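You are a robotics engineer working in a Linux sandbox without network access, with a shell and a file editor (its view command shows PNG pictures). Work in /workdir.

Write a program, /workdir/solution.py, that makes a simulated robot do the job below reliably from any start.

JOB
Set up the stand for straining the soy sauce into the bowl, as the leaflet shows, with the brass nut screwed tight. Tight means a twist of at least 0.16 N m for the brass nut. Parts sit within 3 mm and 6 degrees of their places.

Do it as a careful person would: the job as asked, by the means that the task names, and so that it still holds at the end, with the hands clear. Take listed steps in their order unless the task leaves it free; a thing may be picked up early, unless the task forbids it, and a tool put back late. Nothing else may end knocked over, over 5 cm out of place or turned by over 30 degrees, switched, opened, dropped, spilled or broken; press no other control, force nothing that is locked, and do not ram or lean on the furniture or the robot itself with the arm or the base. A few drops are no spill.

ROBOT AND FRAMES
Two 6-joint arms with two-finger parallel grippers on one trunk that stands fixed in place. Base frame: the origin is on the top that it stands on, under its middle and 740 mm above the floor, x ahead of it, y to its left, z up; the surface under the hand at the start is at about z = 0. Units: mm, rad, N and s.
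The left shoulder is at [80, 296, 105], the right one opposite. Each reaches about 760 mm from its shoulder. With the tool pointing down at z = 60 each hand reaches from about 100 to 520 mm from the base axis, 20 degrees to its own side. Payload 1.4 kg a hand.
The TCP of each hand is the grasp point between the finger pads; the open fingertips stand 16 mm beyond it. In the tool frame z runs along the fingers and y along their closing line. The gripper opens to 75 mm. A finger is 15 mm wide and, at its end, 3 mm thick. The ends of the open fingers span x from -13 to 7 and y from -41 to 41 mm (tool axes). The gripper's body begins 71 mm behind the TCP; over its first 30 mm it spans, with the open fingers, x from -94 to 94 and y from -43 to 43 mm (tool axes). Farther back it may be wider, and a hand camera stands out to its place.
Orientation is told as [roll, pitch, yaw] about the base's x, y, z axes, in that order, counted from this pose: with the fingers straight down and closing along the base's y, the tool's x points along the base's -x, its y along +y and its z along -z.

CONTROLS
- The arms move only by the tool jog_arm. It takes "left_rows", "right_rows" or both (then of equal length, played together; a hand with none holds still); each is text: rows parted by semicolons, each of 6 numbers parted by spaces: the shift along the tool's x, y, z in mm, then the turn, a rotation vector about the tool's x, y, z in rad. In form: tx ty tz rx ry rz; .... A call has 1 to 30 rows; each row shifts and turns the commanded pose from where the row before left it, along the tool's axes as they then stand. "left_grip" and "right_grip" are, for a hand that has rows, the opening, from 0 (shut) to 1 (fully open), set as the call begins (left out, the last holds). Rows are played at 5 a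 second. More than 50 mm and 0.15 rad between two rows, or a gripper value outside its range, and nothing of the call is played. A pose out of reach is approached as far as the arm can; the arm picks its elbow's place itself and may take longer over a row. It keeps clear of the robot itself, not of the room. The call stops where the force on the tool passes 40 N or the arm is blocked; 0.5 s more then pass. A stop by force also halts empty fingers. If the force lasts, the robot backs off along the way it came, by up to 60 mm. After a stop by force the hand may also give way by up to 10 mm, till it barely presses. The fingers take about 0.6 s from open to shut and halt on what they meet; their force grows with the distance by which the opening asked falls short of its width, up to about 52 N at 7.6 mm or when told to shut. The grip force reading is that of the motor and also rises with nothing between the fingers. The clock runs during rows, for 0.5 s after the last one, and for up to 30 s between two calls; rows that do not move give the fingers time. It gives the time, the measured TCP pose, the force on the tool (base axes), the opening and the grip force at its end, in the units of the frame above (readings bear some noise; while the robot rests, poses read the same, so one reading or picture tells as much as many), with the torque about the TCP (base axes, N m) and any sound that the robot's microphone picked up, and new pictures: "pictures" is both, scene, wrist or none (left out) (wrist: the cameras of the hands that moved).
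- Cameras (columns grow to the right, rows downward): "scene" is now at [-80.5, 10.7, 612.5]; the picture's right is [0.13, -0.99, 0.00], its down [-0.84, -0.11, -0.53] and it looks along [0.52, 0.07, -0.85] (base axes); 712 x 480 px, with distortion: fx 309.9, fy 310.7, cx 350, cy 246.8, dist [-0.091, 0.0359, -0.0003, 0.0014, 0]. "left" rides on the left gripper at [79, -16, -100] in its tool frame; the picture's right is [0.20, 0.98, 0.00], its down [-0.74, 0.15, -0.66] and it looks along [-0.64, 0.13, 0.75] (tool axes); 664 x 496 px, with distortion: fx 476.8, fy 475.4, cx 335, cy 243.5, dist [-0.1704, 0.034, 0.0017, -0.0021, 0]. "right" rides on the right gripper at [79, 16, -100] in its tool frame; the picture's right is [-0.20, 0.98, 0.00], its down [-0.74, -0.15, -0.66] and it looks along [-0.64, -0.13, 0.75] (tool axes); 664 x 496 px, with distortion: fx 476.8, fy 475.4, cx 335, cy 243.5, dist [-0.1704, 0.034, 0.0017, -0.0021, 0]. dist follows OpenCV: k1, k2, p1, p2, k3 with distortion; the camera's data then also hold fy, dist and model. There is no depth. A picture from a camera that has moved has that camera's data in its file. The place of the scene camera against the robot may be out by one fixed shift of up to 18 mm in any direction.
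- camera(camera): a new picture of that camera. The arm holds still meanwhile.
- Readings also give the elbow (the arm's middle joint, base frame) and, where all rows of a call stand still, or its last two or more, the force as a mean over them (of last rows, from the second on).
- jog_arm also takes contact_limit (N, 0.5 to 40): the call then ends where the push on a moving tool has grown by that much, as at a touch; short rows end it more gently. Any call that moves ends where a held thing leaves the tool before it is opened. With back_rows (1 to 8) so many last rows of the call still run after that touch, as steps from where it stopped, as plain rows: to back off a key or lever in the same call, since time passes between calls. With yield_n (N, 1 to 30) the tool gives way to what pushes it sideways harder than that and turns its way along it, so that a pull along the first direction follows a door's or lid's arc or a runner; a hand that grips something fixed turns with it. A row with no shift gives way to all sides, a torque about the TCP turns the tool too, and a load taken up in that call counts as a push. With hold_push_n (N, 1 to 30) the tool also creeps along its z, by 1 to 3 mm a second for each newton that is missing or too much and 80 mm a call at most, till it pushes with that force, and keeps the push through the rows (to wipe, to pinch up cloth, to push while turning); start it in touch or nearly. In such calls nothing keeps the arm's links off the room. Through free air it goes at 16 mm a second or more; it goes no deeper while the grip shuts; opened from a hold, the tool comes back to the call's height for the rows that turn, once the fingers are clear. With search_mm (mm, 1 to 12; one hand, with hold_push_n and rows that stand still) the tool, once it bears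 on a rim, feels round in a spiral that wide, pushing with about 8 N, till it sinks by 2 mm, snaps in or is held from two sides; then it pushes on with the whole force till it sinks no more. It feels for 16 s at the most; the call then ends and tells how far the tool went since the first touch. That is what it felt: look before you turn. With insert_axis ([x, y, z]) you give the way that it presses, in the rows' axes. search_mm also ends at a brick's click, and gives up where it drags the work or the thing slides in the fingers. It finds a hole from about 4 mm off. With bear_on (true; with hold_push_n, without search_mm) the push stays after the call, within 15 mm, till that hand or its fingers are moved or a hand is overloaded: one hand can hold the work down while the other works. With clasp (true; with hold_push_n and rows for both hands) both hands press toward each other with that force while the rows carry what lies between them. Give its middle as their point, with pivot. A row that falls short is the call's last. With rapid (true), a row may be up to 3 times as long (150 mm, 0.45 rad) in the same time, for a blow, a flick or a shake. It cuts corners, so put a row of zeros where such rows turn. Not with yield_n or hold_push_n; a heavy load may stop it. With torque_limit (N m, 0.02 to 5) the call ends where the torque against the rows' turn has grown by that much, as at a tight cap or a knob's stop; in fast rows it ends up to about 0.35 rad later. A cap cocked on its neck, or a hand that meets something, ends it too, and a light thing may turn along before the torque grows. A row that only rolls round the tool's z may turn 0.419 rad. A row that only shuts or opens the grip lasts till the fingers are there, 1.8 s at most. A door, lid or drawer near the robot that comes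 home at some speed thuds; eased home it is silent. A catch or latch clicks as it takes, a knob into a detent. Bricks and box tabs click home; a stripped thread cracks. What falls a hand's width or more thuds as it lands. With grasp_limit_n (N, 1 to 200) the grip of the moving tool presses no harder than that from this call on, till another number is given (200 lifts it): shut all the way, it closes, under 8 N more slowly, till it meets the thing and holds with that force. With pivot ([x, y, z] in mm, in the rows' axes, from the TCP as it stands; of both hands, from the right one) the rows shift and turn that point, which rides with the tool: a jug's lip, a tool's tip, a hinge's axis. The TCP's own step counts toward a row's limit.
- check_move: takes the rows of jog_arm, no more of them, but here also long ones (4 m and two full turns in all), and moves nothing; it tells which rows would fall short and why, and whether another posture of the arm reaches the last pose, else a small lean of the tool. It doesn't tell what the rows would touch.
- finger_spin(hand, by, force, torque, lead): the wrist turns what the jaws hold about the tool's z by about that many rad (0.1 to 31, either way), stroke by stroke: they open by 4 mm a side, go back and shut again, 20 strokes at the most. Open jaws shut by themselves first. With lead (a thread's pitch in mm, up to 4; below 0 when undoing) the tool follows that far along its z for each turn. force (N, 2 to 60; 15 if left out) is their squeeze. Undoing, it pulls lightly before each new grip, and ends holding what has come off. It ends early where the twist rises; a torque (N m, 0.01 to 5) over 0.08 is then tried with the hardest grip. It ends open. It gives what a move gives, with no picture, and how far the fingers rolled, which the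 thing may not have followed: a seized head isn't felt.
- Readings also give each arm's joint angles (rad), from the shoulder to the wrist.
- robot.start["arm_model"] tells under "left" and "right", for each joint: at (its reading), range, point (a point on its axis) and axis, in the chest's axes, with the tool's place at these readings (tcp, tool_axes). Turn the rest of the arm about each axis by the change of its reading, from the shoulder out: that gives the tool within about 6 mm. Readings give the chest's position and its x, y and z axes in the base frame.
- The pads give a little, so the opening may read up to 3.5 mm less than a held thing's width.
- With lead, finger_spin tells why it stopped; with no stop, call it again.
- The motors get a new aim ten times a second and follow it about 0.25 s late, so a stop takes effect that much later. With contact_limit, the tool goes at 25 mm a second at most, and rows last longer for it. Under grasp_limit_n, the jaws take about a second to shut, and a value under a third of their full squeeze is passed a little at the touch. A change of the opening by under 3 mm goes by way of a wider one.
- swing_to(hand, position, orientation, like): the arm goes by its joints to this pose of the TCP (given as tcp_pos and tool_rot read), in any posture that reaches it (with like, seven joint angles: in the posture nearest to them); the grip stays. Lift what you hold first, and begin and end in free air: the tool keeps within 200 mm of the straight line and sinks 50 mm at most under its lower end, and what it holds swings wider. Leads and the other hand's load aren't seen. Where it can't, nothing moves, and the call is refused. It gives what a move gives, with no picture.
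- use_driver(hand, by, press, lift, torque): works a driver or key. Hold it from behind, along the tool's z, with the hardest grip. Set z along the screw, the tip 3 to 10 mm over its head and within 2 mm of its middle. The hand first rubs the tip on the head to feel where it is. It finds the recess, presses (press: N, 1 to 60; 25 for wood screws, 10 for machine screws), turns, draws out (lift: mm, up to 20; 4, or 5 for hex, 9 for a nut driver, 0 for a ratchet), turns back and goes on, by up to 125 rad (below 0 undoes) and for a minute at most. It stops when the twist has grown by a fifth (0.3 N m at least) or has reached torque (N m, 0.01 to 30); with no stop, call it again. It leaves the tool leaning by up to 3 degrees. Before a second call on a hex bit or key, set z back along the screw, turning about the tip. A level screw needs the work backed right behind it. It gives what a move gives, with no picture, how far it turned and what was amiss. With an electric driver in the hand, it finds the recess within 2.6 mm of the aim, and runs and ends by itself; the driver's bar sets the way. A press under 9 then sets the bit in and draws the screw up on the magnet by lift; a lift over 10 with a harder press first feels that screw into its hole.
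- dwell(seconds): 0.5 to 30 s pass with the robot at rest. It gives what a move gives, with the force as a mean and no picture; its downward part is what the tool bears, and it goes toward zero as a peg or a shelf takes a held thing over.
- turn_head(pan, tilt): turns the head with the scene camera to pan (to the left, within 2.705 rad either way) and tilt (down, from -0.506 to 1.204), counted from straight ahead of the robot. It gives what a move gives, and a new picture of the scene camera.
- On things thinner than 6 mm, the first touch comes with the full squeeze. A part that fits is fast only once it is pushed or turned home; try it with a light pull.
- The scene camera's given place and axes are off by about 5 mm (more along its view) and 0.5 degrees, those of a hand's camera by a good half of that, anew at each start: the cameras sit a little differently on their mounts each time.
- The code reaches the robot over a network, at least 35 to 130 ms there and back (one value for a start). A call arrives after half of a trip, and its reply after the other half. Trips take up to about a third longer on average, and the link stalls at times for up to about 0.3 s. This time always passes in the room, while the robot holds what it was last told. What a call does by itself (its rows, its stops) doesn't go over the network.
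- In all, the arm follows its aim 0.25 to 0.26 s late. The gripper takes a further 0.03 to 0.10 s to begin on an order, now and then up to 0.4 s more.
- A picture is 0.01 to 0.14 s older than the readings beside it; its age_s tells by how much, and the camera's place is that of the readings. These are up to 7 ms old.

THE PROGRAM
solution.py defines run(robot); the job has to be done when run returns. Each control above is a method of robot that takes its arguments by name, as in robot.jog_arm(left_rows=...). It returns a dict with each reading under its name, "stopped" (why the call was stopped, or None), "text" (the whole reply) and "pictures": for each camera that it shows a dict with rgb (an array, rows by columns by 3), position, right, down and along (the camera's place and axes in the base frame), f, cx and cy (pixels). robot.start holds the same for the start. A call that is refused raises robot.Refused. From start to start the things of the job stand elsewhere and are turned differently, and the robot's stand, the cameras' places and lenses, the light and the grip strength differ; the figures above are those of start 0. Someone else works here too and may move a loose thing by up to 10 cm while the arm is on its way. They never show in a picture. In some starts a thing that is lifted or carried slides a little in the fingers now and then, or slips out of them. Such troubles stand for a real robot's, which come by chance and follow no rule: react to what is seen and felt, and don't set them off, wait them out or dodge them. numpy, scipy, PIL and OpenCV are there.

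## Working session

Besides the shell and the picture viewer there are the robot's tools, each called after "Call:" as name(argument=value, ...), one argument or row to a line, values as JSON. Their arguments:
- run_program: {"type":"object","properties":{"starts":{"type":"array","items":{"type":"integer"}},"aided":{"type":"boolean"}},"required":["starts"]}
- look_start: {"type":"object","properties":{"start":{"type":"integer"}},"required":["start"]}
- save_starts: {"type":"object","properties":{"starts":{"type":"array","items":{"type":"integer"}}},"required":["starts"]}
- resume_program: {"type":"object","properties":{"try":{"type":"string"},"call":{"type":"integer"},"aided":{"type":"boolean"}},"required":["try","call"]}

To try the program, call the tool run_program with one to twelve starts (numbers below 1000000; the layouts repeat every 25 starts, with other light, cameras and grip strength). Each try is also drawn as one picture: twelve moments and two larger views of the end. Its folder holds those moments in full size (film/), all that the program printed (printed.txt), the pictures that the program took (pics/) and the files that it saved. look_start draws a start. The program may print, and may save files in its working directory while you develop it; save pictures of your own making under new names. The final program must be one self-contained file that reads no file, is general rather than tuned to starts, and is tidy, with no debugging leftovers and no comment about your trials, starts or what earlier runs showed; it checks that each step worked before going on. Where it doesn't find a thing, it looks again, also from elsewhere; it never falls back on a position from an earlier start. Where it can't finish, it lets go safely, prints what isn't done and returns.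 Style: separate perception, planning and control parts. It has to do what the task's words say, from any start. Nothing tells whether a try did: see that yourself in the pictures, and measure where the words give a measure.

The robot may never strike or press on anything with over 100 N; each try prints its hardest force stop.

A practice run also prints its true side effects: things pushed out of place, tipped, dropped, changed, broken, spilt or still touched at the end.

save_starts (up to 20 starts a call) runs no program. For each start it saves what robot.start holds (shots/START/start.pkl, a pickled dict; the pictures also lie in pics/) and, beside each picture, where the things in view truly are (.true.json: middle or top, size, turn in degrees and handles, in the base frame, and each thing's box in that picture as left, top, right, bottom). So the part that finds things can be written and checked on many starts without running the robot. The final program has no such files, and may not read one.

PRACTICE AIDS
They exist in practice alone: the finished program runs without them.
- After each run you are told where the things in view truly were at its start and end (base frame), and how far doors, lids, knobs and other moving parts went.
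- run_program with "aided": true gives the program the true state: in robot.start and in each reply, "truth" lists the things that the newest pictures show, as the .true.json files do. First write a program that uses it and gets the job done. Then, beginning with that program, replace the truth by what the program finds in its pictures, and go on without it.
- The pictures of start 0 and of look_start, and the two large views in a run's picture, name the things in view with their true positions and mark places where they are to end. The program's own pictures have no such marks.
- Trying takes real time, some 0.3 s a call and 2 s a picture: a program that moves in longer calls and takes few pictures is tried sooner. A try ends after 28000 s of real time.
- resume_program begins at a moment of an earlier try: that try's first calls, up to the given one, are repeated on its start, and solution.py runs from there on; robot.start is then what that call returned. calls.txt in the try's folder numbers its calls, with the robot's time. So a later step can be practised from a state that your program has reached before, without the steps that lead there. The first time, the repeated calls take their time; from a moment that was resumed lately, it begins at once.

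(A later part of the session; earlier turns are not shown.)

View /workdir/runs/040_start702/film.png

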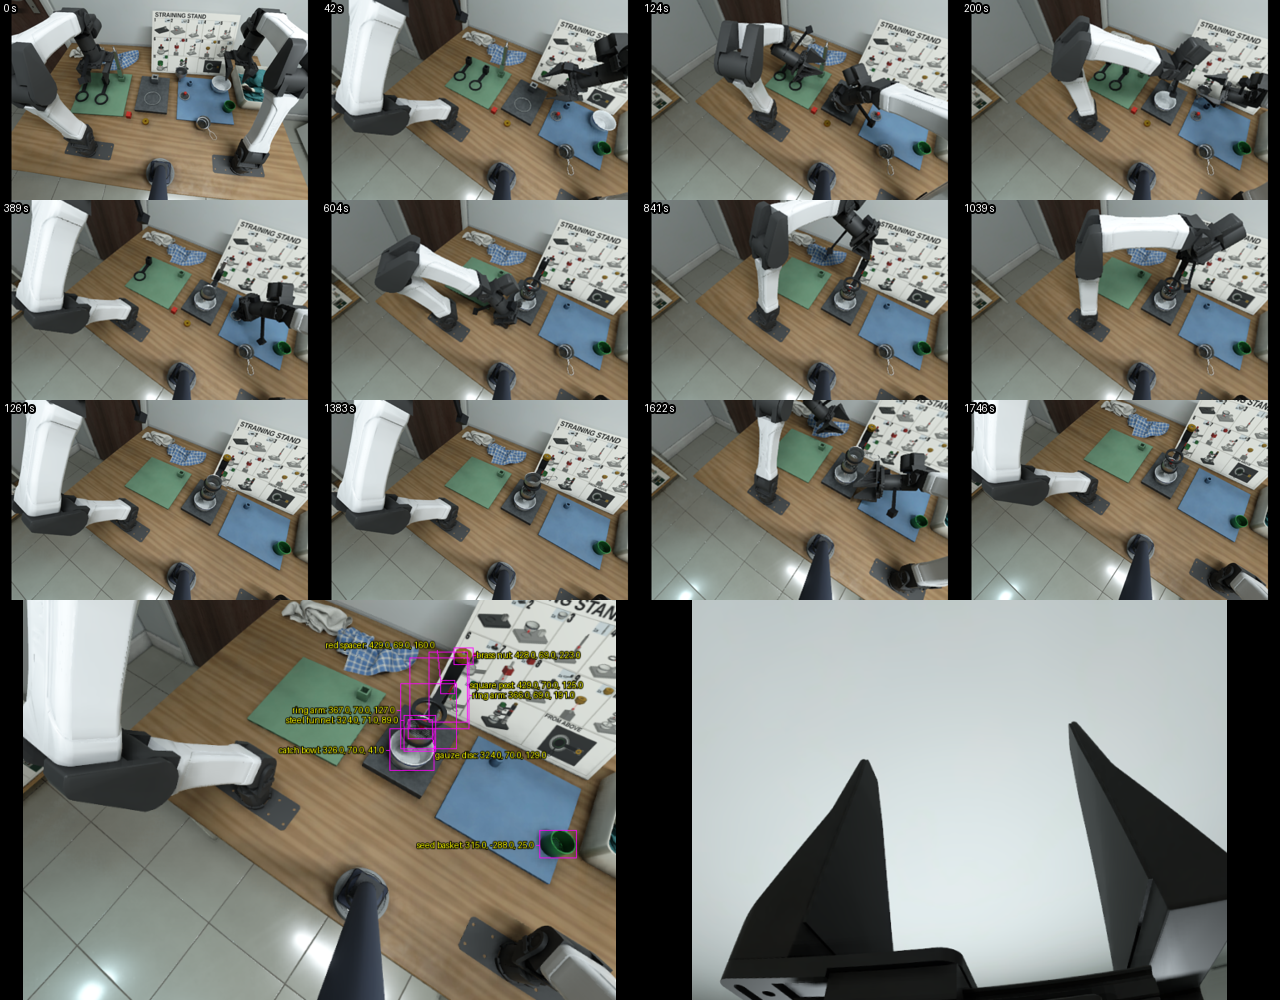

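```bash
cd /workdir; awk '/^\[7[5-9][0-9] /' runs/040_start702/log.txt | grep -v "swoop\|trim" | cut -c1-200 | tail -62
```

```text
[766 1697s] travel left 2 [-0.76, -0.84, 2.76, -0.19, 0.12, -0.0] short [ -3.1   5.    4.2 -19.7  -4.5   2. ]
[767 1697s]   reg (767, 'left') [0.  0.4 0.  3.1 0.7 1.1] 0.4s spacer:0.73 nut:0.53 upper a:0.47 cup:0.62 
[768 1700s] glide left [ 22.9 -19.9  -1.4] err [ 0.4 -0.2  0.6 -1.8 -2.3 -2.6] F [-3.4, 1.2, -2.9] 74.3
[769 1700s]   reg (769, 'left') [ 0.2 -0.8 -0.2  0.4 -0.9  1.1] 0.5s spacer:0.93 nut:0.49 upper a:0.43 cup:0.61 
[770 1702s] glide left [ 15.1 -11.6  -1.6] err [-0.6 -0.4 -0.4 -3.6 -1.2 -2.7] F [-4.2, 1.8, -2.3] 74.3
[771 1702s]   reg (771, 'left') [-0.   0.2  0.6 -0.4 -0.1  1.1] 0.4s spacer:0.70 lower a:0.88 upper a:0.37 cup:0.60 funnel:0.83 
[772 1704s] opening left 0.0 -> 56.9 24.8
[773 1706s] glide left [ 0.  0. 44.] err [-0.5 -0.3  0.6 -3.4  1.1 -6. ] F [0.1, 0.5, -4.0] 56.9
[774 1706s]   reg (774, 'left') [-1.  -0.2  0.3  0.2  0.7  1.7] 0.6s nut:0.62 upper a:0.52 cup:0.44  held [ 0. -0. -0.  0.  0. -0.]
[774 1706s] RELOCATE cup False [-0.  0.  0.  0.  0.  0.]
[774 1706s] hold cup False tcp [-4.3 -2.5 37.7] z [0.86, 0.5, -0.1] | off [ 1.   1.2 45.9] [-0.3 -5.1] yaw 393
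[774 1706s] SETBACK it has moved too far in the fingers
[775 1709s] opening left 0.0 -> 56.9 24.7
[776 1709s]   reg (776, 'left') [-0.3  0.2  0.1 -0.1 -0.   0.7] 0.5s nut:0.59 upper a:0.56 cup:0.46  held [  0.2  -0.8  -1.9 -22.1 -14.   21.9]
[776 1709s] RELOCATE cup False [0. 0. 0. 0. 0. 0.]
[776 1709s] hold cup True tcp [-3.  -0.9 37.7] z [0.87, 0.48, -0.12] | off [-0.1 -0.  46.2] [ 10.7 -29.1] yaw 414
[777 1712s] glide left [0. 0. 8.] err [-0.7 -0.4 -0.5 -0.3  3.4 -5. ] F [-1.6, -1.4, -4.5] 56.9
[778 1712s]   reg (778, 'left') [-0.1 -0.4 -0.6 -1.5  0.7  0.3] 0.4s nut:0.61 upper a:0.80 cup:0.45  held [  0.2  -0.8  -1.9 -22.1 -14.   21.9]
[778 1712s] RELOCATE cup False [0. 0. 0. 0. 0. 0.]
[778 1712s] hold cup False tcp [-3.  -0.9 37.7] z [0.87, 0.48, -0.12] | off [ 0.2 -1.2 53.2] [  8.2 -27.8] yaw 410
[779 1716s] travel right 2 [0.0, -0.6, 1.45, 0.7, 0.0, 0.0] short [ 5.3 -5.9  9.1  7.  -8.3 -8.8]
[779 1716s] SETBACK there is no place to set it down
[780 1717s] opening left 0.0 -> 56.9 23.8
[781 1717s]   reg (781, 'left') [ 0.   0.  -0.2 -0.4 -1.2 -0.3] 0.4s nut:0.62 upper a:0.78 cup:0.45  held [  0.2  -0.8  -1.9 -22.1 -14.   21.9]
[781 1717s] RELOCATE cup False [-0.  0.  0.  0.  0.  0.]
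[781 1717s] hold cup False tcp [-3.  -0.9 37.7] z [0.87, 0.48, -0.12] | off [-0.3 -1.  53.9] [  7.2 -29.5] yaw 408
[782 1719s] glide left [0. 0. 8.] err [ 0.3 -0.   1.1 -0.9 -0.2 -1.1] F [-1.2, -0.9, -4.2] 56.9
[783 1719s]   reg (783, 'left') [-0.2 -0.   0.1 -0.2 -0.1 -0.3] 0.4s nut:0.60 upper a:0.74 cup:0.48  held [  0.6  -0.7  -2.2 -19.5  -9.6  16.7]
[783 1719s] RELOCATE cup False [0. 0. 0. 0. 0. 0.]
[783 1719s] hold cup True tcp [-2.7 -0.8 38.1] z [0.87, 0.48, -0.11] | off [-0.2 -1.1 62.7] [  4.4 -23. ] yaw 405
[783 1719s] SETBACK there is no place to set it down
[783 1719s] SETBACK the cup could not be fitted
[784 1722s] opening left 0.0 -> 56.9 23.9
[785 1722s]   reg (785, 'left') [-0.1  0.1  0.1 -0.3  0.1  0.1] 0.4s nut:0.59 upper a:0.77 cup:0.45  held [  0.6  -0.7  -2.2 -19.5  -9.6  16.7]
[785 1722s] RELOCATE cup False [0. 0. 0. 0. 0. 0.]
[785 1722s] hold cup False tcp [-2.7 -0.8 38.1] z [0.87, 0.48, -0.11] | off [-0.3 -1.1 63.2] [  4.6 -22.9] yaw 405
[786 1725s] glide left [0. 0. 8.] err [-0.  -0.   0.4  0.1  0.5 -0.6] F [-1.0, -0.2, -4.1] 56.9
[787 1725s]   reg (787, 'left') [ 0.2  0.1 -0.1 -0.1  0.5  0.5] 0.3s nut:0.60 upper a:0.80 cup:0.44  held [  0.6  -0.7  -2.2 -19.6  -9.6  16.7]
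[787 1725s] RELOCATE cup False [-0.  0.  0.  0.  0.  0.]
[787 1725s] hold cup False tcp [-2.7 -0.8 38.1] z [0.87, 0.48, -0.11] | off [-0.6 -0.9 71.6] [  4.9 -22.5] yaw 405
[787 1725s] SETBACK there is no place to set it down
[788 1731s] travel left 2 [0.0, -0.6, 1.45, 0.7, 0.0, 0.0] short [ 2.3 -1.6  9.3  1.1  3.4  4.8]
[789 1732s] opening left 0.0 -> 56.9 24.2
[790 1732s]   reg (790, 'left') [0. 0. 0. 0. 0. 0.] 0.3s cup:0.44  held [  0.6  -0.7  -2.2 -19.6  -9.6  16.7]
[790 1732s] RELOCATE cup False [0. 0. 0. 0. 0. 0.]
[790 1732s] hold cup False tcp [-2.7 -0.8 38.1] z [0.87, 0.48, -0.11] | off [-231.   -13.   326.6] [  19.5 -185.6] yaw 1061
[791 1735s] glide left [0. 0. 8.] err [ 4.2  1.9 -2.5  0.   6.4  1.5] F [-0.6, -1.5, -6.6] 56.9
[792 1735s]   reg (792, 'left') [ 0.  0.  0.  0. -0. -0.] 0.4s cup:0.46  held [  0.5  -0.8  -2.2 -19.6 -11.1  17. ]
[792 1735s] RELOCATE cup False [ 0. -0.  0.  0.  0.  0.]
[792 1735s] hold cup True tcp [-2.7 -0.7 38. ] z [0.87, 0.48, -0.11] | off [-232.9   -8.9  332. ] [  20.1 -180.8] yaw 1063
[792 1735s] SETBACK there is no place to set it down
[793 1739s] travel left 2 [0.0, -0.6, 1.45, 0.7, 0.0, 0.0] short [ 1.7 -3.7 -1.6  7.4 -8.9 -4.3]
[794 1740s] opening left 0.0 -> 56.9 24.1
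[795 1740s]   reg (795, 'left') [0. 0. 0. 0. 0. 0.] 0.3s cup:0.44  held [  0.5  -0.8  -2.2 -19.6 -11.1  17. ]
[795 1740s] RELOCATE cup False [0. 0. 0. 0. 0. 0.]
[795 1740s] hold cup False tcp [-2.7 -0.7 38. ] z [0.87, 0.48, -0.11] | off [-234.1  -10.1  324.5] [  30.2 -185.8] yaw 1076
[796 1743s] glide left [0. 0. 8.] err [ 0.3  0.1  1.  -0.6 -2.3  2.4] F [-0.9, 3.0, -5.5] 56.9
[797 1743s]   reg (797, 'left') [0. 0. 0. 0. 0. 0.] 0.3s cup:0.45  held [  0.5  -0.8  -2.2 -19.6 -11.1  17. ]
[797 1743s] RELOCATE cup False [0. 0. 0. 0. 0. 0.]
[797 1743s] hold cup False tcp [-2.7 -0.7 38. ] z [0.87, 0.48, -0.11] | off [-234.2   -9.5  333.5] [  30.1 -188. ] yaw 1078
[797 1743s] SETBACK there is no place to set it down
[798 1746s] travel left 2 [0.0, -0.6, 1.45, 0.7, 0.0, 0.0] short [-0.3  3.3 -5.9  2.5 -1.1  1.2]
```

```bash
cd /workdir; awk '/===== post/,/DONE post/' runs/040_start704/log.txt | grep -v "swoop\|trim\|  reg" | cut -c1-200 | head -50;  awk '/===== upper/,0' runs/040_start704/log.txt | grep -v "swoop\|trim" | cut -c1-200 | head -60
```

```text
[90 164s] ===== post
[91 170s] travel right 2 [0.0, -0.6, 1.45, 0.7, 0.0, 0.0] short [ 2.9  0.2 -0.3  1.7  1.3  2.1]
[92 171s] opening left 32.0 -> 32.2 0.1
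[93 175s] travel left 2 [-0.7, -0.27, 2.13, 0.19, 0.64, -0.29] short [-2.4 -4.2 -5.2 15.4  6.6  0.2]
[95 177s] glide left [25.7  3.8 -9.9] err [-0.9  0.6 -2.   6.3  2.6 -6.3] F [-4.7, 2.7, -2.7] 32.2
[97 179s] glide left [19.3  1.6 -5.9] err [-0.7  0.4 -0.9  4.3  1.5  1.5] F [-3.7, 1.2, -2.3] 32.2
[99 181s] opening left 0.0 -> 13.7 24.2
[100 183s] STOPPED stopped in row 6 (left hand): the held thing left the tool; the commanded pose is now the measured one
[101 184s] SETBACK the left arm was stopped: stopped in row 6 (left hand): the held thing left the tool; the commanded pose is now the measured one
[102 185s] opening left 0.0 -> 0.0 20.2
[104 187s] opening left 32.0 -> 32.2 0.0
[105 188s] glide left [-46.2   0.5  19.1] err [ 1.5  2.8  1.  -1.6 -5.7  2.3] F [2.9, -1.9, 2.7] 32.2
[105 188s] note post [455.5 139.4  85. ] tilt 0.00
[106 192s] travel left 2 [0.09, -0.36, 2.07, 0.83, -0.76, -0.95] short [ 7.4 -2.1  0.8 -7.  -6.5  6.8]
[106 192s] aim left [455.5 139.4  85. ] dir [0.71, -0.02, -0.7] range 326
[107 192s] note post [452.9 140.7  93.4] tilt 0.00
[107 192s] confirm post 0.78 True
[108 198s] travel left 2 [0.0, -0.6, 1.45, 0.7, 0.0, 0.0] short [ 10.8  -1.3   9.5   3.5 -12.2  -2.8]
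[109 199s] opening right 32.0 -> 32.0 0.0
[110 203s] travel right 2 [0.58, 0.43, 1.61, -0.05, 0.9, -0.36] short [  5.4 -18.3  18.5 -34.7  -6.   29.6]
[112 205s] glide right [-2.8 30.4 -2.5] err [  0.3   1.6   4.4  11.6 -12.2  14.4] F [-4.4, -4.5, 0.2] 32.0
[114 207s] glide right [ 0.2 17.5 -9.8] err [-3.3  0.8 -1.6 -4.8  7.4  2. ] F [-7.0, -4.9, -0.8] 32.0
[120 213s] opening right 0.0 -> 13.8 24.2
[121 215s] glide right [ 0.  0. 44.] err [ -2.2  -1.2  -7.1 -14.4   5.6   4.7] F [-0.7, -0.5, -5.4] 13.8
[122 215s] RELOCATE post False [0. 0. 0. 0. 0. 0.]
[122 215s] hold post True tcp [  0.3   2.6 128.9] z [-0.05, 0.94, -0.34] | off [ 18.1 161.5  24.5] [-0.8 -5.2] yaw -73
[123 222s] travel right 3 [0.89, 0.0, 1.93, 0.03, -0.79, 0.42] short [  2.3   0.4 -23.6  52.   -8.9   4. ]
[124 222s] hold post True tcp [  0.4   3.9 128.7] z [-0.05, 0.93, -0.35] | off [ 4.9  5.  51.8] [-32.3 -18.2] yaw -1567
[125 224s] opening left 75.0 -> 75.0 0.1
[126 228s] travel left 2 [-0.16, -0.09, 2.08, 0.65, -0.97, -0.65] short [-10.5  -1.3  -1.7  14.2   7.7  -1.7]
[126 228s] aim left [432.7 -24.7  59. ] dir [0.69, -0.46, -0.56] range 349
[127 228s] SLIP post
[127 228s] hold post True tcp [  0.5  -1.2 129.5] z [-0.04, 0.94, -0.32] | off [ 6.4  5.2 51.5] [ -7.  -20.7] yaw -1559
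[128 233s] travel left 2 [-0.16, 0.9, 1.11, 1.42, -1.27, -1.35] short [ -2.2   6.5 -14.3   0.6   4.7   4.7]
[128 233s] aim left [432.7 -24.7  59. ] dir [-0.37, -0.48, -0.79] range 274
[129 233s] hold post True tcp [  0.5  -0.5 129. ] z [0.01, 0.95, -0.32] | off [ 4.3  6.2 51.6] [  1.3 -25.8] yaw -1502
[129 233s] LINEUP (0, 0)
[132 236s] hold post True tcp [  0.2   0.2 128.7] z [0.01, 0.95, -0.32] | off [ 2.9  0.1 48.5] [-12.3 -12.9] yaw -1575
[135 239s] hold post True tcp [  0.1  -0.1 128.8] z [0.01, 0.95, -0.32] | off [ 0.7  0.8 45. ] [-1.8 -3.6] yaw -1568
[138 242s] hold post True tcp [  0.    0.  128.9] z [0.01, 0.95, -0.32] | off [-0.1 -2.4 44. ] [1.3 0.7] yaw -1571
[141 245s] hold post True tcp [ -0.   -0.3 128.8] z [0.01, 0.95, -0.32] | off [ 0.4 -0.9 43.5] [-3.9  0.7] yaw -1570
[144 249s] hold post True tcp [ -0.   -0.3 128.8] z [0.01, 0.95, -0.32] | off [-0.2 -0.7 31.9] [1.4 6.3] yaw -1570
[145 252s] glide right [  0.   -0.3 -32.9] err [-0.   0.2  1.4 -2.1  1.5 -2.6] F [-1.3, -0.3, 3.5] 13.8
[147 252s] hold post True tcp [ -0.1  -0.4 128.8] z [0.01, 0.95, -0.32] | off [-0.3 -0.6  0.5] [3.2 2.6] yaw -1574
[149 255s] opening right 32.0 -> 31.9 0.1
[150 256s] glide right [-47.6   0.4  15.4] err [ 3.8  0.1 -1.8 -8.7 -8.1 10.8] F [1.7, 4.0, 1.1] 31.9
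[152 256s] seat post True [ -0.8  -0.7  -0.2   2.    1.5 -27.9]
[152 256s] DONE post real 415s
[344 549s] ===== upper arm
[345 556s] travel right 2 [0.0, -0.6, 1.45, 0.7, 0.0, 0.0] short [-3.1  5.5 -6.4 16.5  8.6 -6.8]
[346 557s] opening left 44.0 -> 44.6 0.1
[347 563s] travel left 2 [-0.09, -0.33, 2.22, 1.05, 0.29, -0.97] short [ 3.4 -0.6 -5.6 -4.3  1.3 -2.7]
[348 563s]   reg (348, 'left') [ 0.3  0.3 -0.6  0.8 -1.5  3. ] 0.3s green b:0.95 upper a:0.67 
[349 565s] glide left [  8.6   8.7 -27.1] err [ 0.5 -0.9  0.2  2.4  2.6 -1.7] F [0.3, -2.6, 3.6] 44.6
[350 565s]   reg (350, 'left') [-0.3  0.1 -0.3 -0.7  1.3  1.4] 0.3s green b:0.78 upper a:0.68 
[351 567s] glide left [  3.3   6.1 -19.5] err [-0.5  1.  -0.2 -4.1 -0.9  2.2] F [-0.2, -1.5, 2.1] 44.6
[353 568s]   reg (353, 'left') [-0.3  0.8 -0.3  1.5  2.8  0.3] 0.8s green b:0.87 upper a:0.80 
[354 570s] opening left 0.0 -> 25.5 28.8
[355 571s] glide left [ 0.  0. 30.] err [ 2.2  0.9  1.5  3.8 -8.4  0.9] F [0.3, 0.6, -3.7] 25.5
[356 571s]   reg (356, 'left') [-0.1  0.3 -0.2  0.  -0.1  0.4] 0.3s green b:1.00 upper a:0.79  held [-0.6  0.3  0.6 -0.   0.7  0.1]
[356 571s] hold upper arm True tcp [ 3.9  0.3 32.4] z [-0.31, -0.0, -0.95] | off [-145.2  344.7 -131.4] [0.2 0. ] yaw -2190
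[356 571s] SETDOWN [355.  224.9   8. ] tilt 0.00
[358 582s] travel left 3 [-0.25, 0.16, 1.85, 1.19, -0.29, 1.91] short [-1.1  1.5  0.9  1.5  3.7 -0. ]
[359 582s]   reg (359, 'left') [ 0.1  0.3 -0.4  1.2  0.6 -0.5] 1.0s base:0.69 green b:0.88 nut:0.62 upper a:0.79  held [-0.6  0.3  0.4 -0.3  0.7 -2.5]
[359 582s] hold upper arm True tcp [ 3.9  0.3 32.3] z [-0.31, 0.0, -0.95] | off [ -76.5  249.8 -133. ] [14.7  8.7] yaw 1047
[360 585s] glide left [ -0.8   0.3 -24.3] err [-0.4 -0.3 -1.2 -3.9 -2.9 -5. ] F [-0.7, 0.9, 1.4] 25.5
[361 586s] glide left [ 0.4  0.3 -6.3] err [-0.5  0.1  1.9  4.1  3.9  0.4] F [1.7, 1.1, 2.6] 25.5
[363 588s] opening left 44.0 -> 44.5 0.0
[364 589s] glide left [ 8.1 13.4 47.5] err [ 0.9 -2.  -0.9  0.2 -4.3 -4.4] F [-0.9, -1.3, -3.0] 44.5
[365 589s]   reg (365, 'left') [ 0.2  0.6 -0.2  1.4  2.2  2.4] 1.2s base:0.75 green b:0.87 bowl:0.73 upper a:0.81 
[366 596s] travel left 2 [0.0, -0.6, 1.45, 0.7, 0.0, 0.0] short [  0.7  12.3 -11.2   7.9 -14.4  -3.5]
[367 598s] opening right 44.0 -> 43.5 0.0
[368 603s] travel right 2 [1.11, 0.62, 1.3, 0.4, -0.06, 0.1] short [-10.1  18.7 -22.8  11.5  10.2  -5.9]
[369 603s]   reg (369, 'right') [-0.8  0.3  0.7  0.5 -2.   0.2] 0.6s green b:0.89 upper a:0.91 
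[370 605s] glide right [ 14.1  18.1 -24.7] err [-0.7 -1.1 -1.6 -3.2 -6.5  8. ] F [-5.5, -8.2, -1.0] 43.5
[371 605s]   reg (371, 'right') [ 0.6  0.4 -0.2  1.4  2.4 -0.4] 0.3s green b:0.90 upper a:0.84 
[372 607s] glide right [  8.5  12.3 -13.6] err [-2.5 -2.8 -2.1 -3.1  7.1  0.6] F [-4.9, -9.6, -2.1] 43.5
[375 609s]   reg (375, 'right') [-0.   0.4  0.3 -0.8  0.1 -2.2] 0.6s green b:0.94 upper a:0.78 
[376 611s] opening right 0.0 -> 25.3 29.1
[377 612s] glide right [ 0.  0. 30.] err [-0.1 -0.6  7.3 15.5  0.2 -4.6] F [-0.9, -1.9, -4.5] 25.3
[378 612s]   reg (378, 'right') [ 0.2 -0.6 -0.1  2.1 -0.3  1.9] 0.4s green b:0.95 upper a:0.73  held [-1.2  0.  -0.9  4.  -5.8 -3.6]
[378 612s] hold upper arm True tcp [-3.2  0.  31. ] z [0.67, 0.01, -0.74] | off [ -78.1  251.8 -126.5] [15.1 -1. ] yaw 1032
[379 618s] travel right 3 [0.79, 0.43, 0.75, 1.28, -0.51, 0.69] short [ -0.   15.2 -40.6  23.5  11.3   4.7]
[380 618s] SLIP upper arm
[380 618s]   reg (380, 'right') [ 1.   0.5  0.3 -0.4  0.4  1.1] 0.3s upper a:0.92  held [ -0.5  -0.1   0.5  -1.  -90.4  -2.5]
[380 618s] hold upper arm True tcp [-3.5  0.1 32.7] z [0.6, 0.0, -0.8] | off [ 4.5 -1.5 70.3] [-90.1   8.3] yaw 2
[381 620s] opening left 75.0 -> 74.9 0.1
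[382 624s] travel left 2 [-0.31, -0.82, 2.62, -0.15, -0.75, -1.29] short [ 5.2 -6.5  2.3 -1.6  0.7 -0.3]
[382 624s] aim left [431.3 -25.9 231.1] dir [0.93, -0.36, -0.11] range 351
[383 624s] SLIP gauze disc
[383 624s] SLIP funnel
[383 624s]   reg (383, 'left') [-0.5  0.5 -0.  -1.8 -2.9  1. ] 0.8s base:0.55 green b:0.95 post:0.61 bowl:0.72 spacer:0.77 gauze d:0.61 lower a:0.69 upper a:0.74 cup:0.59 funnel:0.56  held [ -0.3  -0.
[383 624s] hold upper arm True tcp [-3.2  0.1 32.4] z [0.6, -0.0, -0.8] | off [ 1.  -5.8 69.6] [-81.4  14.3] yaw -2
[385 632s] travel left 2 [-1.02, -0.91, 2.71, -0.16, 0.55, 1.82] short [-6.8 -7.8  1.  13.3  8.6  6.9]
[385 632s] aim left [431.3 -25.9 231.1] dir [0.35, -0.93, -0.09] range 350
[386 632s]   reg (386, 'left') [-0.2  0.5 -0.2 -1.7  0.4 -2. ] 0.6s base:0.70 blue bo:0.92 post:0.60 bowl:0.89 spacer:0.65 lower a:0.79 upper a:0.83  held [ -0.2  -0.1  -0.1  -5.4 -92.1  -2.6]
[386 632s] hold upper arm True tcp [-3.   0.1 32.3] z [0.6, -0.0, -0.8] | off [ 0.9 -6.2 70.6] [-83.  13.] yaw -4
[386 632s] LINEUP (0, 0)
[388 635s]   reg (388, 'right') [-0.   0.  -0.1 -0.   0.1  0.2] 0.3s upper a:0.90  held [ -0.3  -0.1   0.3  -3.3 -90.7  -1.7]
[389 635s]   reg (389, 'left') [ 0.1 -0.2 -0.2  0.7  0.  -0.2] 0.4s base:0.68 blue bo:0.90 post:0.57 bowl:0.88 spacer:0.67 lower a:0.78 upper a:0.70  held [ -0.1  -0.1   0.1  -4.5 -91.7  -1.5]
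[389 635s] hold upper arm True tcp [-3.   0.1 32.6] z [0.6, -0.0, -0.8] | off [ 3.6  2.1 66. ] [-11.4  -9.6] yaw 1
[391 638s]   reg (391, 'right') [-0.2  0.  -0.   0.  -0.  -0.2] 0.5s upper a:0.88  held [ -0.2  -0.1   0.3  -4.  -91.2  -1.4]
[392 638s]   reg (392, 'left') [ 0.2  0.2 -0.1 -0.3  0.4 -0.2] 1.1s base:0.64 blue bo:0.91 post:0.57 bowl:0.90 spacer:0.75 lower a:0.76 upper a:0.69  held [ -0.2  -0.1   0.3  -4.5 -91.9  -1.2]
[392 638s] hold upper arm True tcp [-3.2  0.1 32.6] z [0.6, -0.0, -0.8] | off [ 1.4  0.8 65.4] [-8.  -5.9] yaw -3
[394 641s]   reg (394, 'right') [-0.   0.  -0.1  0.1  0.1  0.2] 0.5s upper a:0.89  held [ -0.3  -0.1   0.4  -3.4 -92.3  -1.3]
[395 641s]   reg (395, 'left') [-0.  -0.1 -0.  -0.1  0.2  0.1] 0.5s base:0.66 blue bo:0.95 post:0.57 bowl:0.86 spacer:0.73 lower a:0.72 upper a:0.69  held [ -0.3  -0.1   0.2  -4.  -91.   -0.8]
[395 641s] hold upper arm True tcp [-3.2  0.1 32.5] z [0.6, -0.0, -0.8] | off [ 3.3  2.7 64.2] [-6.5 -5.5] yaw 0
[397 645s]   reg (397, 'right') [ 0.2 -0.  -0.1  0.1  0.1  0.1] 0.4s upper a:0.88  held [ -0.3  -0.2   0.4  -3.6 -91.   -0.8]
```

```bash
cd /workdir; awk '/===== spacer/,0' runs/040_start711/log.txt | grep -v "swoop\|trim" | cut -c1-200 | head -40
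```

```text
[327 534s] ===== spacer
[328 540s] travel left 2 [0.0, -0.6, 1.45, 0.7, 0.0, 0.0] short [ 1.6  1.4 -3.4  5.4  5.7 -4.3]
[329 541s] opening right 42.0 -> 41.7 0.1
[330 544s] travel right 3 [0.41, 0.51, 1.46, 0.64, 0.01, 0.05] short [-1.3 -4.  -3.5 -2.3  3.2  6.9]
[331 544s]   reg (331, 'right') [ 0.1 -0.1 -0.3 -2.8 -0.2  0.8] 0.3s green b:0.71 spacer:0.01 
[331 544s] SETBACK it is not where it was
[332 550s] travel right 3 [0.86, 0.39, 1.77, 0.67, -0.86, -1.05] short [ 4.4  4.4 -4.5 14.  -5.9  0.7]
[332 550s] aim right [530.1 -99.5   9.9] dir [0.64, 0.35, -0.69] range 278
[333 550s]   reg (333, 'right') [ 0.1  0.3  0.6  1.3  0.6 -0.3] 0.3s base:0.73 green b:0.69 bowl:0.74 
[333 550s] confirm spacer 0.00 False
[333 550s] note spacer [ 614.3 -119.7    8.3] tilt 0.03
[334 556s] travel left 2 [-0.33, 0.74, 1.48, 0.0, -0.86, -1.69] short [ -1.7   0.5 -31.6   5.2   0.5   0.2]
[334 556s] aim left [ 614.3 -119.7    8.3] dir [0.53, -0.35, -0.78] range 272
[335 556s]   reg (335, 'left') [-0.3  0.7  0.2  0.  -1.3  1.5] 0.3s base:0.69 green b:0.96 
[335 556s] note spacer [ 613.4 -123.     6.5] tilt 0.02
[335 556s]   reg (335, 'left') [-0.3 -0.1 -0.2  0.5 -0.7  0.6] 0.1s spacer:0.94 
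[335 556s] confirm spacer 1.44 True
[335 556s] SETBACK no way was found to take it up
[335 556s] aim left [ 611.7 -121.1    9.7] dir [0.53, -0.35, -0.77] range 271
[336 556s]   reg (336, 'left') [-0.1  0.1 -0.2  0.9  0.1  1. ] 0.0s base:0.69 green b:0.72 
[336 556s] note spacer [ 613.8 -119.8    6.4] tilt 0.02
[336 556s]   reg (336, 'left') [-0.3 -0.  -0.2  0.3 -0.6  0.5] 0.1s spacer:0.93 
[336 556s] confirm spacer 1.43 True
[336 556s] SETBACK no way was found to take it up
[336 556s] aim left [ 611.9 -117.8    9.6] dir [0.53, -0.35, -0.77] range 270
[337 556s]   reg (337, 'left') [-0.   0.   0.   0.2  0.1  0.2] 0.0s base:0.32 green b:0.70 
[337 556s] note spacer [ 614.6 -118.4    7.1] tilt 0.02
[337 556s]   reg (337, 'left') [-0.2 -0.  -0.2  0.2 -0.5  0.4] 0.0s spacer:0.92 
[337 556s] confirm spacer 1.42 True
[337 556s] SETBACK no way was found to take it up
[337 556s] aim left [ 613.  -116.8    9.7] dir [0.53, -0.35, -0.77] range 270
[338 556s]   reg (338, 'left') [0.  0.  0.  0.1 0.1 0.1] 0.1s base:0.24 green b:0.68 
[338 556s] note spacer [ 615.1 -117.6    7.9] tilt 0.02
[338 556s]   reg (338, 'left') [-0.1 -0.  -0.1  0.1 -0.3  0.2] 0.0s spacer:0.94 
[338 556s] confirm spacer 1.45 True
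[338 556s] SETBACK no way was found to take it up
[338 556s] aim left [ 613.9 -116.4    9.9] dir [0.53, -0.35, -0.77] range 270
[339 556s]   reg (339, 'left') [0.  0.  0.  0.2 0.2 0.1] 0.0s base:0.38 green b:0.70 
[339 556s] note spacer [ 615.5 -117.     8.8] tilt 0.02
[339 556s]   reg (339, 'left') [-0.1 -0.  -0.1  0.1 -0.2  0.1] 0.0s spacer:0.92 
```

```bash
cd /workdir; awk '/^\[(39[7-9]|4[0-2][0-9]) /' runs/040_start704/log.txt | grep -v "  reg" | cut -c1-200 | head -48; sed -n '/^def strain/,/^def /p;/^def solve_joints/,/^def /p' src/*.py; grep -n "JOINT_LEEWAY\|JOINT_REACH\|JOINT_LOW" src/*.py; sed -n '/def posture_for/,/def /p' src/34_belief.py
```

```text
[398 645s] hold upper arm True tcp [-3.4  0.2 32.7] z [0.6, -0.0, -0.8] | off [ 0.8  0.7 64.1] [-4.4 -0.6] yaw 1
[399 648s] swoop err [-4.  -4.2  6.7] [-8.2  3.  -0.9] bias [  7.7  14.8 -49.3  65.8  -3.8  24.3] f [1.34, 0.87, 0.89, 0.77, 1.12, 0.88]
[400 648s] SLIP post
[401 648s] hold upper arm True tcp [-3.5  0.2 32.7] z [0.6, -0.0, -0.8] | off [-5.9 -5.3 60.5] [-4.   4.9] yaw 11
[403 655s] WIGGLE 0.8 [  7.5   9.3   1.3  19.1 -10.9  -9. ]
[405 655s] SLIP bowl
[405 655s] SLIP post
[405 655s] SLIP spacer
[405 655s] hold upper arm True tcp [-3.5  0.2 32.7] z [0.6, -0.0, -0.8] | off [-3.6  4.9 61.7] [-42.7 -14.1] yaw -6
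[406 658s] glide right [ 4.8 -4.3 -8.6] err [ 11.5  11.    9.6  49.  -66.9  -2.3] F [1.0, 2.0, 1.6] 25.3
[406 658s] SETBACK the right arm cannot reach so far
[407 659s] opening right 0.0 -> 25.3 28.7
[408 659s] hold upper arm True tcp [-3.6  0.2 32.7] z [0.6, -0.0, -0.8] | off [13.8 13.1 63.6] [-66.1 -44.5] yaw -1
[408 659s] SETBACK the right arm cannot reach so far
[409 660s] opening right 0.0 -> 25.3 28.5
[410 660s] hold upper arm True tcp [-3.6  0.2 32.7] z [0.6, 0.0, -0.8] | off [14.  13.  63.8] [-65.5 -43.7] yaw -1
[410 660s] SETBACK the right arm cannot reach so far
[411 661s] opening right 0.0 -> 25.3 28.8
[412 661s] hold upper arm True tcp [-3.6  0.2 32.7] z [0.6, 0.0, -0.8] | off [13.9 13.  63.6] [-65.1 -43.5] yaw 1
[412 661s] SETBACK the right arm cannot reach so far
[413 662s] opening right 0.0 -> 25.3 28.8
[414 662s] hold upper arm True tcp [-3.5  0.2 32.7] z [0.6, 0.0, -0.8] | off [13.7 13.  63.5] [-64.1 -44.2] yaw 3
[414 662s] SETBACK the right arm cannot reach so far
[415 663s] opening right 0.0 -> 25.3 28.7
[416 663s] hold upper arm True tcp [-3.6  0.2 32.7] z [0.6, 0.0, -0.8] | off [13.7 13.  63.4] [-64.2 -43.9] yaw 5
[416 663s] SETBACK the right arm cannot reach so far
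[417 664s] opening right 0.0 -> 25.3 28.8
[418 664s] hold upper arm True tcp [-3.6  0.2 32.7] z [0.6, 0.0, -0.8] | off [13.7 13.  63.3] [-63.5 -44.7] yaw 6
[418 664s] SETBACK the right arm cannot reach so far
[418 664s] SETBACK the upper arm could not be fitted
[419 666s] opening right 0.0 -> 25.3 29.0
[420 666s] hold upper arm True tcp [-3.6  0.2 32.7] z [0.6, 0.0, -0.8] | off [13.8 12.9 63.3] [-62.5 -45. ] yaw 3
[420 666s] SETBACK the right arm cannot reach so far
[421 670s] travel left 2 [0.0, -0.6, 1.45, 0.7, 0.0, 0.0] short [  5.4   4.7  -0.7 -13.2  -3.2  -5. ]
[422 675s] travel right 2 [0.0, -0.6, 1.45, 0.7, 0.0, 0.0] short [ 15.3 -24.8  45.3 -46.2 -27.  -17.4]
[423 676s] opening right 0.0 -> 25.3 28.7
[424 676s] hold upper arm True tcp [-3.6  0.2 32.7] z [0.6, 0.0, -0.8] | off [ -85.  -264.9  275.4] [-755.4    3. ] yaw 89
[424 676s] SETBACK the right arm cannot reach so far
[425 678s] travel right 2 [0.0, -0.6, 1.45, 0.7, 0.0, 0.0] short [-10.1  -9.1  21.2 -19.9  -2.9   0.2]
[426 678s] opening right 0.0 -> 25.3 28.6
[427 678s] hold upper arm True tcp [-3.6  0.2 32.7] z [0.6, 0.0, -0.8] | off [ -85.  -265.5  275.9] [-766.6   16.1] yaw 99
[427 678s] SETBACK the right arm cannot reach so far
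def solve_joints(tool):
    """The elbow-up posture for tool poses in the axes of the arm's foot; NaN where out of reach."""
    wrist = tool @ inverse(WRIST_TO_TOOL)
    yaw = np.arctan2(wrist[..., 1, 3], wrist[..., 0, 3])
    local = turn(Z, -yaw) @ wrist
    pitch = np.arctan2(-local[..., 2, 0], local[..., 0, 0])
    out = local[..., 0, 3] - SHOULDER - WRIST * np.cos(pitch)
    up = local[..., 2, 3] + WRIST * np.sin(pitch)
    lower = np.hypot(FOREARM, FOREARM_RISE)
    cosine = (out ** 2 + up ** 2 - UPPER_ARM ** 2 - lower ** 2) / (2 * UPPER_ARM * lower)
    bend = np.arccos(np.where(abs(cosine) < 1, cosine, np.nan))
    shoulder = np.arctan2(out, up) - np.arctan2(lower * np.sin(bend), UPPER_ARM + lower * np.cos(bend))
    elbow = bend + np.arctan2(FOREARM_RISE, FOREARM)
    return np.stack([yaw, shoulder, elbow, pitch - shoulder - elbow + np.pi / 2,
                     np.arcsin(np.clip(local[..., 1, 0], -1, 1)), np.arctan2(-local[..., 1, 2], local[..., 1, 1])], -1)


def joint_axes(links):
def strain(postures, leeway=0.0):
    """How awkward postures are: near the ends of the joints, or far out.  Infinite where out of reach."""
    margins = np.minimum(postures - JOINT_REACH_LOW, JOINT_REACH_HIGH - postures)
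    wrist = (UPPER_ARM * np.sin(postures[..., 1]) - FOREARM_RISE * np.cos(postures[..., 1] + postures[..., 2])
             + FOREARM * np.sin(postures[..., 1] + postures[..., 2]))
    costs = (np.exp(-np.maximum(margins, 0) / 0.12).sum(-1) + 0.3 * postures[..., 4] ** 2 + 0.08 * postures[..., 5] ** 2
             + (wrist / 450) ** 2 + np.exp(-wrist / 40))
    return np.where((margins > -leeway).all(-1) & (wrist > -10), costs, np.inf)


class Room:
    """What one arm has to keep clear of: things where they truly are, and the robot as its own guard reckons it."""

    def __init__(self, world, arm, skip=(), alone=False, ahead=()):
        """Some things may be skipped; the other arm may count as parked, or as going on to more poses of its tool."""
        self.arm, self.base, self.bends = arm, arm.base(), arm.bends(arm.posture)
        self.doubt = 24.0 * 0.3 ** arm.looks
        other = next(each for each in world.arms.values() if each is not arm)
        feet = [shift(*foot[:2, 3], 0) for foot in ARM_FEET.values()]
        mast = [Obstacle.of_capsule(*capsule) for capsule in MAST]
        self.obstacles = mast + [Obstacle.of_solid(FOOT, foot) for foot in feet]
        self.obstacles += [Obstacle.of_solid(body.solid, body.pose(), 0 if body.trusted else 8) for body in world.bodies
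                           if body not in skip and body.carrier not in world.arms.values()]
        self.guarded = [Obstacle.of_solid(GUARDED_FOOT, foot, GUARD_MARGIN) for foot in feet]
        self.guarded += [Obstacle.of_solid(GUARDED_MAST, np.eye(4), GUARD_MARGIN), mast[1]]
        for posture in [PARKED] if alone else [other.posture, *map(other.posture_for, ahead)]:
            links = other.links(posture)
            self.obstacles += arm_obstacles(other, links, ARM_MARGIN)
            self.guarded += arm_obstacles(other, ARM_FEET[other.side] @ link_poses(posture), GUARD_MARGIN)
            if other.load and not alone:
                self.obstacles.append(Obstacle.of_solid(other.load.solid, links[5] @ WRIST_TO_TOOL @ other.load.relative()))

    def postures(self, tools):
        return solve_joints(inverse(self.base) @ tools) - self.bends

    def tools(self, postures):
        return self.base @ tool_pose(postures + self.bends)

    def droops(self, tools):
        """How far the tool truly is, at some poses, from where the motors tell it to be."""
        return norm((tools - ARM_FEET[self.arm.side] @ tool_pose(self.postures(tools)))[..., :3, 3])

    def gaps_of(self, points, radii, enough):
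        """For each set of spheres, the gap to the table or the nearest obstacle."""
        gaps = gaps_to(self.obstacles, points, radii, enough + self.doubt)
        return np.minimum(gaps, (points[..., 2] - radii).min(1)) - self.doubt

    def gaps(self, postures, opening, cargo=np.zeros((0, 3)), enough=12.0):
        """The gap that the arm, its hand and some carried points (tool axes) leave in each posture."""
        if len(postures) > 600:
            return np.concatenate([self.gaps(chunk, opening, cargo, enough) for chunk in np.array_split(postures, 2)])
        links = self.base @ link_poses(postures + self.bends)
        points, radii = arm_spheres(self.arm.side, links, opening)
        moving = np.r_[LINK_INDEX > 1, np.ones(len(radii) - len(LINK_INDEX), bool)]
        gaps = self.gaps_of(np.concatenate([points[:, moving], apply(links[:, 5] @ WRIST_TO_TOOL, cargo)], 1),
                            np.r_[radii[moving], np.zeros(len(cargo))], enough)
        return np.minimum(gaps, self.guard_gaps(postures, opening, enough))

    def guard_gaps(self, postures, opening, enough):
        """The gap that each posture leaves to where the robot would stop the arm."""
        links = ARM_FEET[self.arm.side] @ link_poses(postures)
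        points, radii = arm_spheres(self.arm.side, links, opening)
        hand = np.array([index for index in range(len(LINK_RADII), len(radii)) if radii[index] > 5 or index % 3 == 0])
        own = segment_distance(points[:, hand], links[:, 1, None, :3, 3], links[:, 2, None, :3, 3]) - radii[hand]
        moving = np.r_[np.nonzero(LINK_INDEX > 1)[0], hand]
        return np.minimum(gaps_to(self.guarded, points[:, moving], radii[moving], enough), own.min(1) - GUARDED_ARM)

    def route(self, goal):
        """Corners of a short joint path to a posture, found in a road map whose edges are checked on demand."""
        arm, start = self.arm, self.arm.posture
        cargo = apply(arm.load.relative(), arm.load.solid.cloud) if arm.load else np.zeros((0, 3))

        def gaps(postures):
            return self.gaps(postures, arm.opening, cargo, ROUTE_GAP)

        ends = np.array([start, goal])
        end_gaps, end_marks = gaps(ends) - 2.5, self.marks(ends)

        def is_free(postures):
            away = norm(self.marks(postures)[:, None] - end_marks).max(2)
            return gaps(postures) >= np.minimum((end_gaps + 0.12 * np.maximum(away - 15, 0)).min(1), ROUTE_GAP - 0.1)

        def edge_is_free(a, b):
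            length = norm(np.diff(self.marks(np.linspace(a, b, 6)), axis=0)).max(1).sum()
            return is_free(np.linspace(a, b, 2 + int(length / 7))).all()

        if edge_is_free(start, goal):
            return ends
        for count in (60, 0, 200):
            nodes = self.waypoints(ends, count)
            nodes = np.vstack([ends, nodes[is_free(nodes)]])
            marks = self.marks(nodes)
            lengths = norm(marks[:, None] - marks).mean(2) + 40 * norm(nodes[:, None] - nodes) + 30
            lengths[0, 1] = lengths[1, 0] = np.inf
            checked = np.zeros(lengths.shape, bool)
            for _ in range(200 + 2 * count):
                total, previous = dijkstra(lengths, indices=1, return_predecessors=True)
                if not np.isfinite(total[0]):
                    break
                path = [0]
                while path[-1] != 1:
                    path.append(previous[path[-1]])
                for a, b in zip(path, path[1:]):
                    if not (checked[a, b] or edge_is_free(nodes[a], nodes[b])):
                        lengths[a, b] = lengths[b, a] = np.inf
                        break
                    checked[a, b] = checked[b, a] = True
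                else:
                    return nodes[path]
        raise Setback(f"no free route for the {arm.side} arm")

    def marks(self, postures):
        return apply(self.tools(postures), HAND_MARKS)

    def waypoints(self, ends, count):
        """Postures that may lead round obstacles: the ends backed off or raised, and others between them."""
        tools = self.tools(ends)
        eased = [shift(0, 0, rise) @ tools @ shift(0, 0, -back) for rise in (0, 40, 90, 160) for back in (0, 50, 110)]
        eased = self.postures(np.concatenate(eased[1:]))
        eased = np.vstack([eased[np.isfinite(strain(eased))], PARKED, [(end[0], *PARKED[1:]) for end in ends]])
        pairs = np.vstack([ends, eased])[RANDOM.integers(len(eased) + 2, size=(2, count))]
        mixed = pairs[0] + (pairs[1] - pairs[0]) * RANDOM.random((count, 1)) + RANDOM.normal(size=(count, 6)) * 0.18
        return np.vstack([eased, np.clip(mixed, JOINT_REACH_LOW, JOINT_REACH_HIGH)])
# =============================================================================
# Planning: grips, regrasps and viewpoints
# =============================================================================

STAND_OFF = 50.0                                                # the straight way in and out along the fingers
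JAW_ROOM = 18.0                                                 # opening beyond a part's width
LIFT = 30.0                                                     # the straight way up from the table
SPARE_RISE = 8.0                                                # how much more a part rises than frees it
PAD_POINTS = [(-4.0, 0.0, 0.0), (-1.0, 5.0, 0.2), (1.5, 10.0, 0.8)]   # x and z on the pad, and their cost
REGRASP_COST, GUARD_COST, DROOP_COST, FAILURE_COST = 20.0, 24.0, 10.0, 8.0


def opening_for(kind):
src/20_robot.py:14:JOINT_LOW = np.array([-2.58, -1.535, 0.035, -1.535, -1.535, -2.059])
src/40_room.py:5:JOINT_REACH_LOW = np.array([-2.0, -1.2, 0.52, -1.465, -1.35, -1.87])
src/40_room.py:6:JOINT_REACH_HIGH = np.array([2.0, 1.95, 2.9, 1.465, 1.35, 1.87])
src/40_room.py:7:JOINT_LEEWAY = np.array([0.1, 0.1, 0.12, 0.03, 0.1, 0.1])   # kept in reserve, since no part is held quite as planned
src/40_room.py:65:    margins = np.minimum(postures - JOINT_REACH_LOW, JOINT_REACH_HIGH - postures)
src/40_room.py:185:        return np.vstack([eased, np.clip(mixed, JOINT_REACH_LOW, JOINT_REACH_HIGH)])
src/42_plans.py:40:    least_gap, leeway = (-1.0, JOINT_LEEWAY) if held else (2.0, 0.0)
src/50_control.py:104:        rows, commands = self.rows_for(np.clip(commands, JOINT_LOW, JOINT_HIGH))
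    def posture_for(self, tools):
        """The postures in which the tool would truly have these poses."""
        joints = solve_joints(inverse(self.base()) @ tools @ from_step(-self.belief.mean[self.stray]))
        return joints - self.bends(joints)

    def links(self, postures):
```

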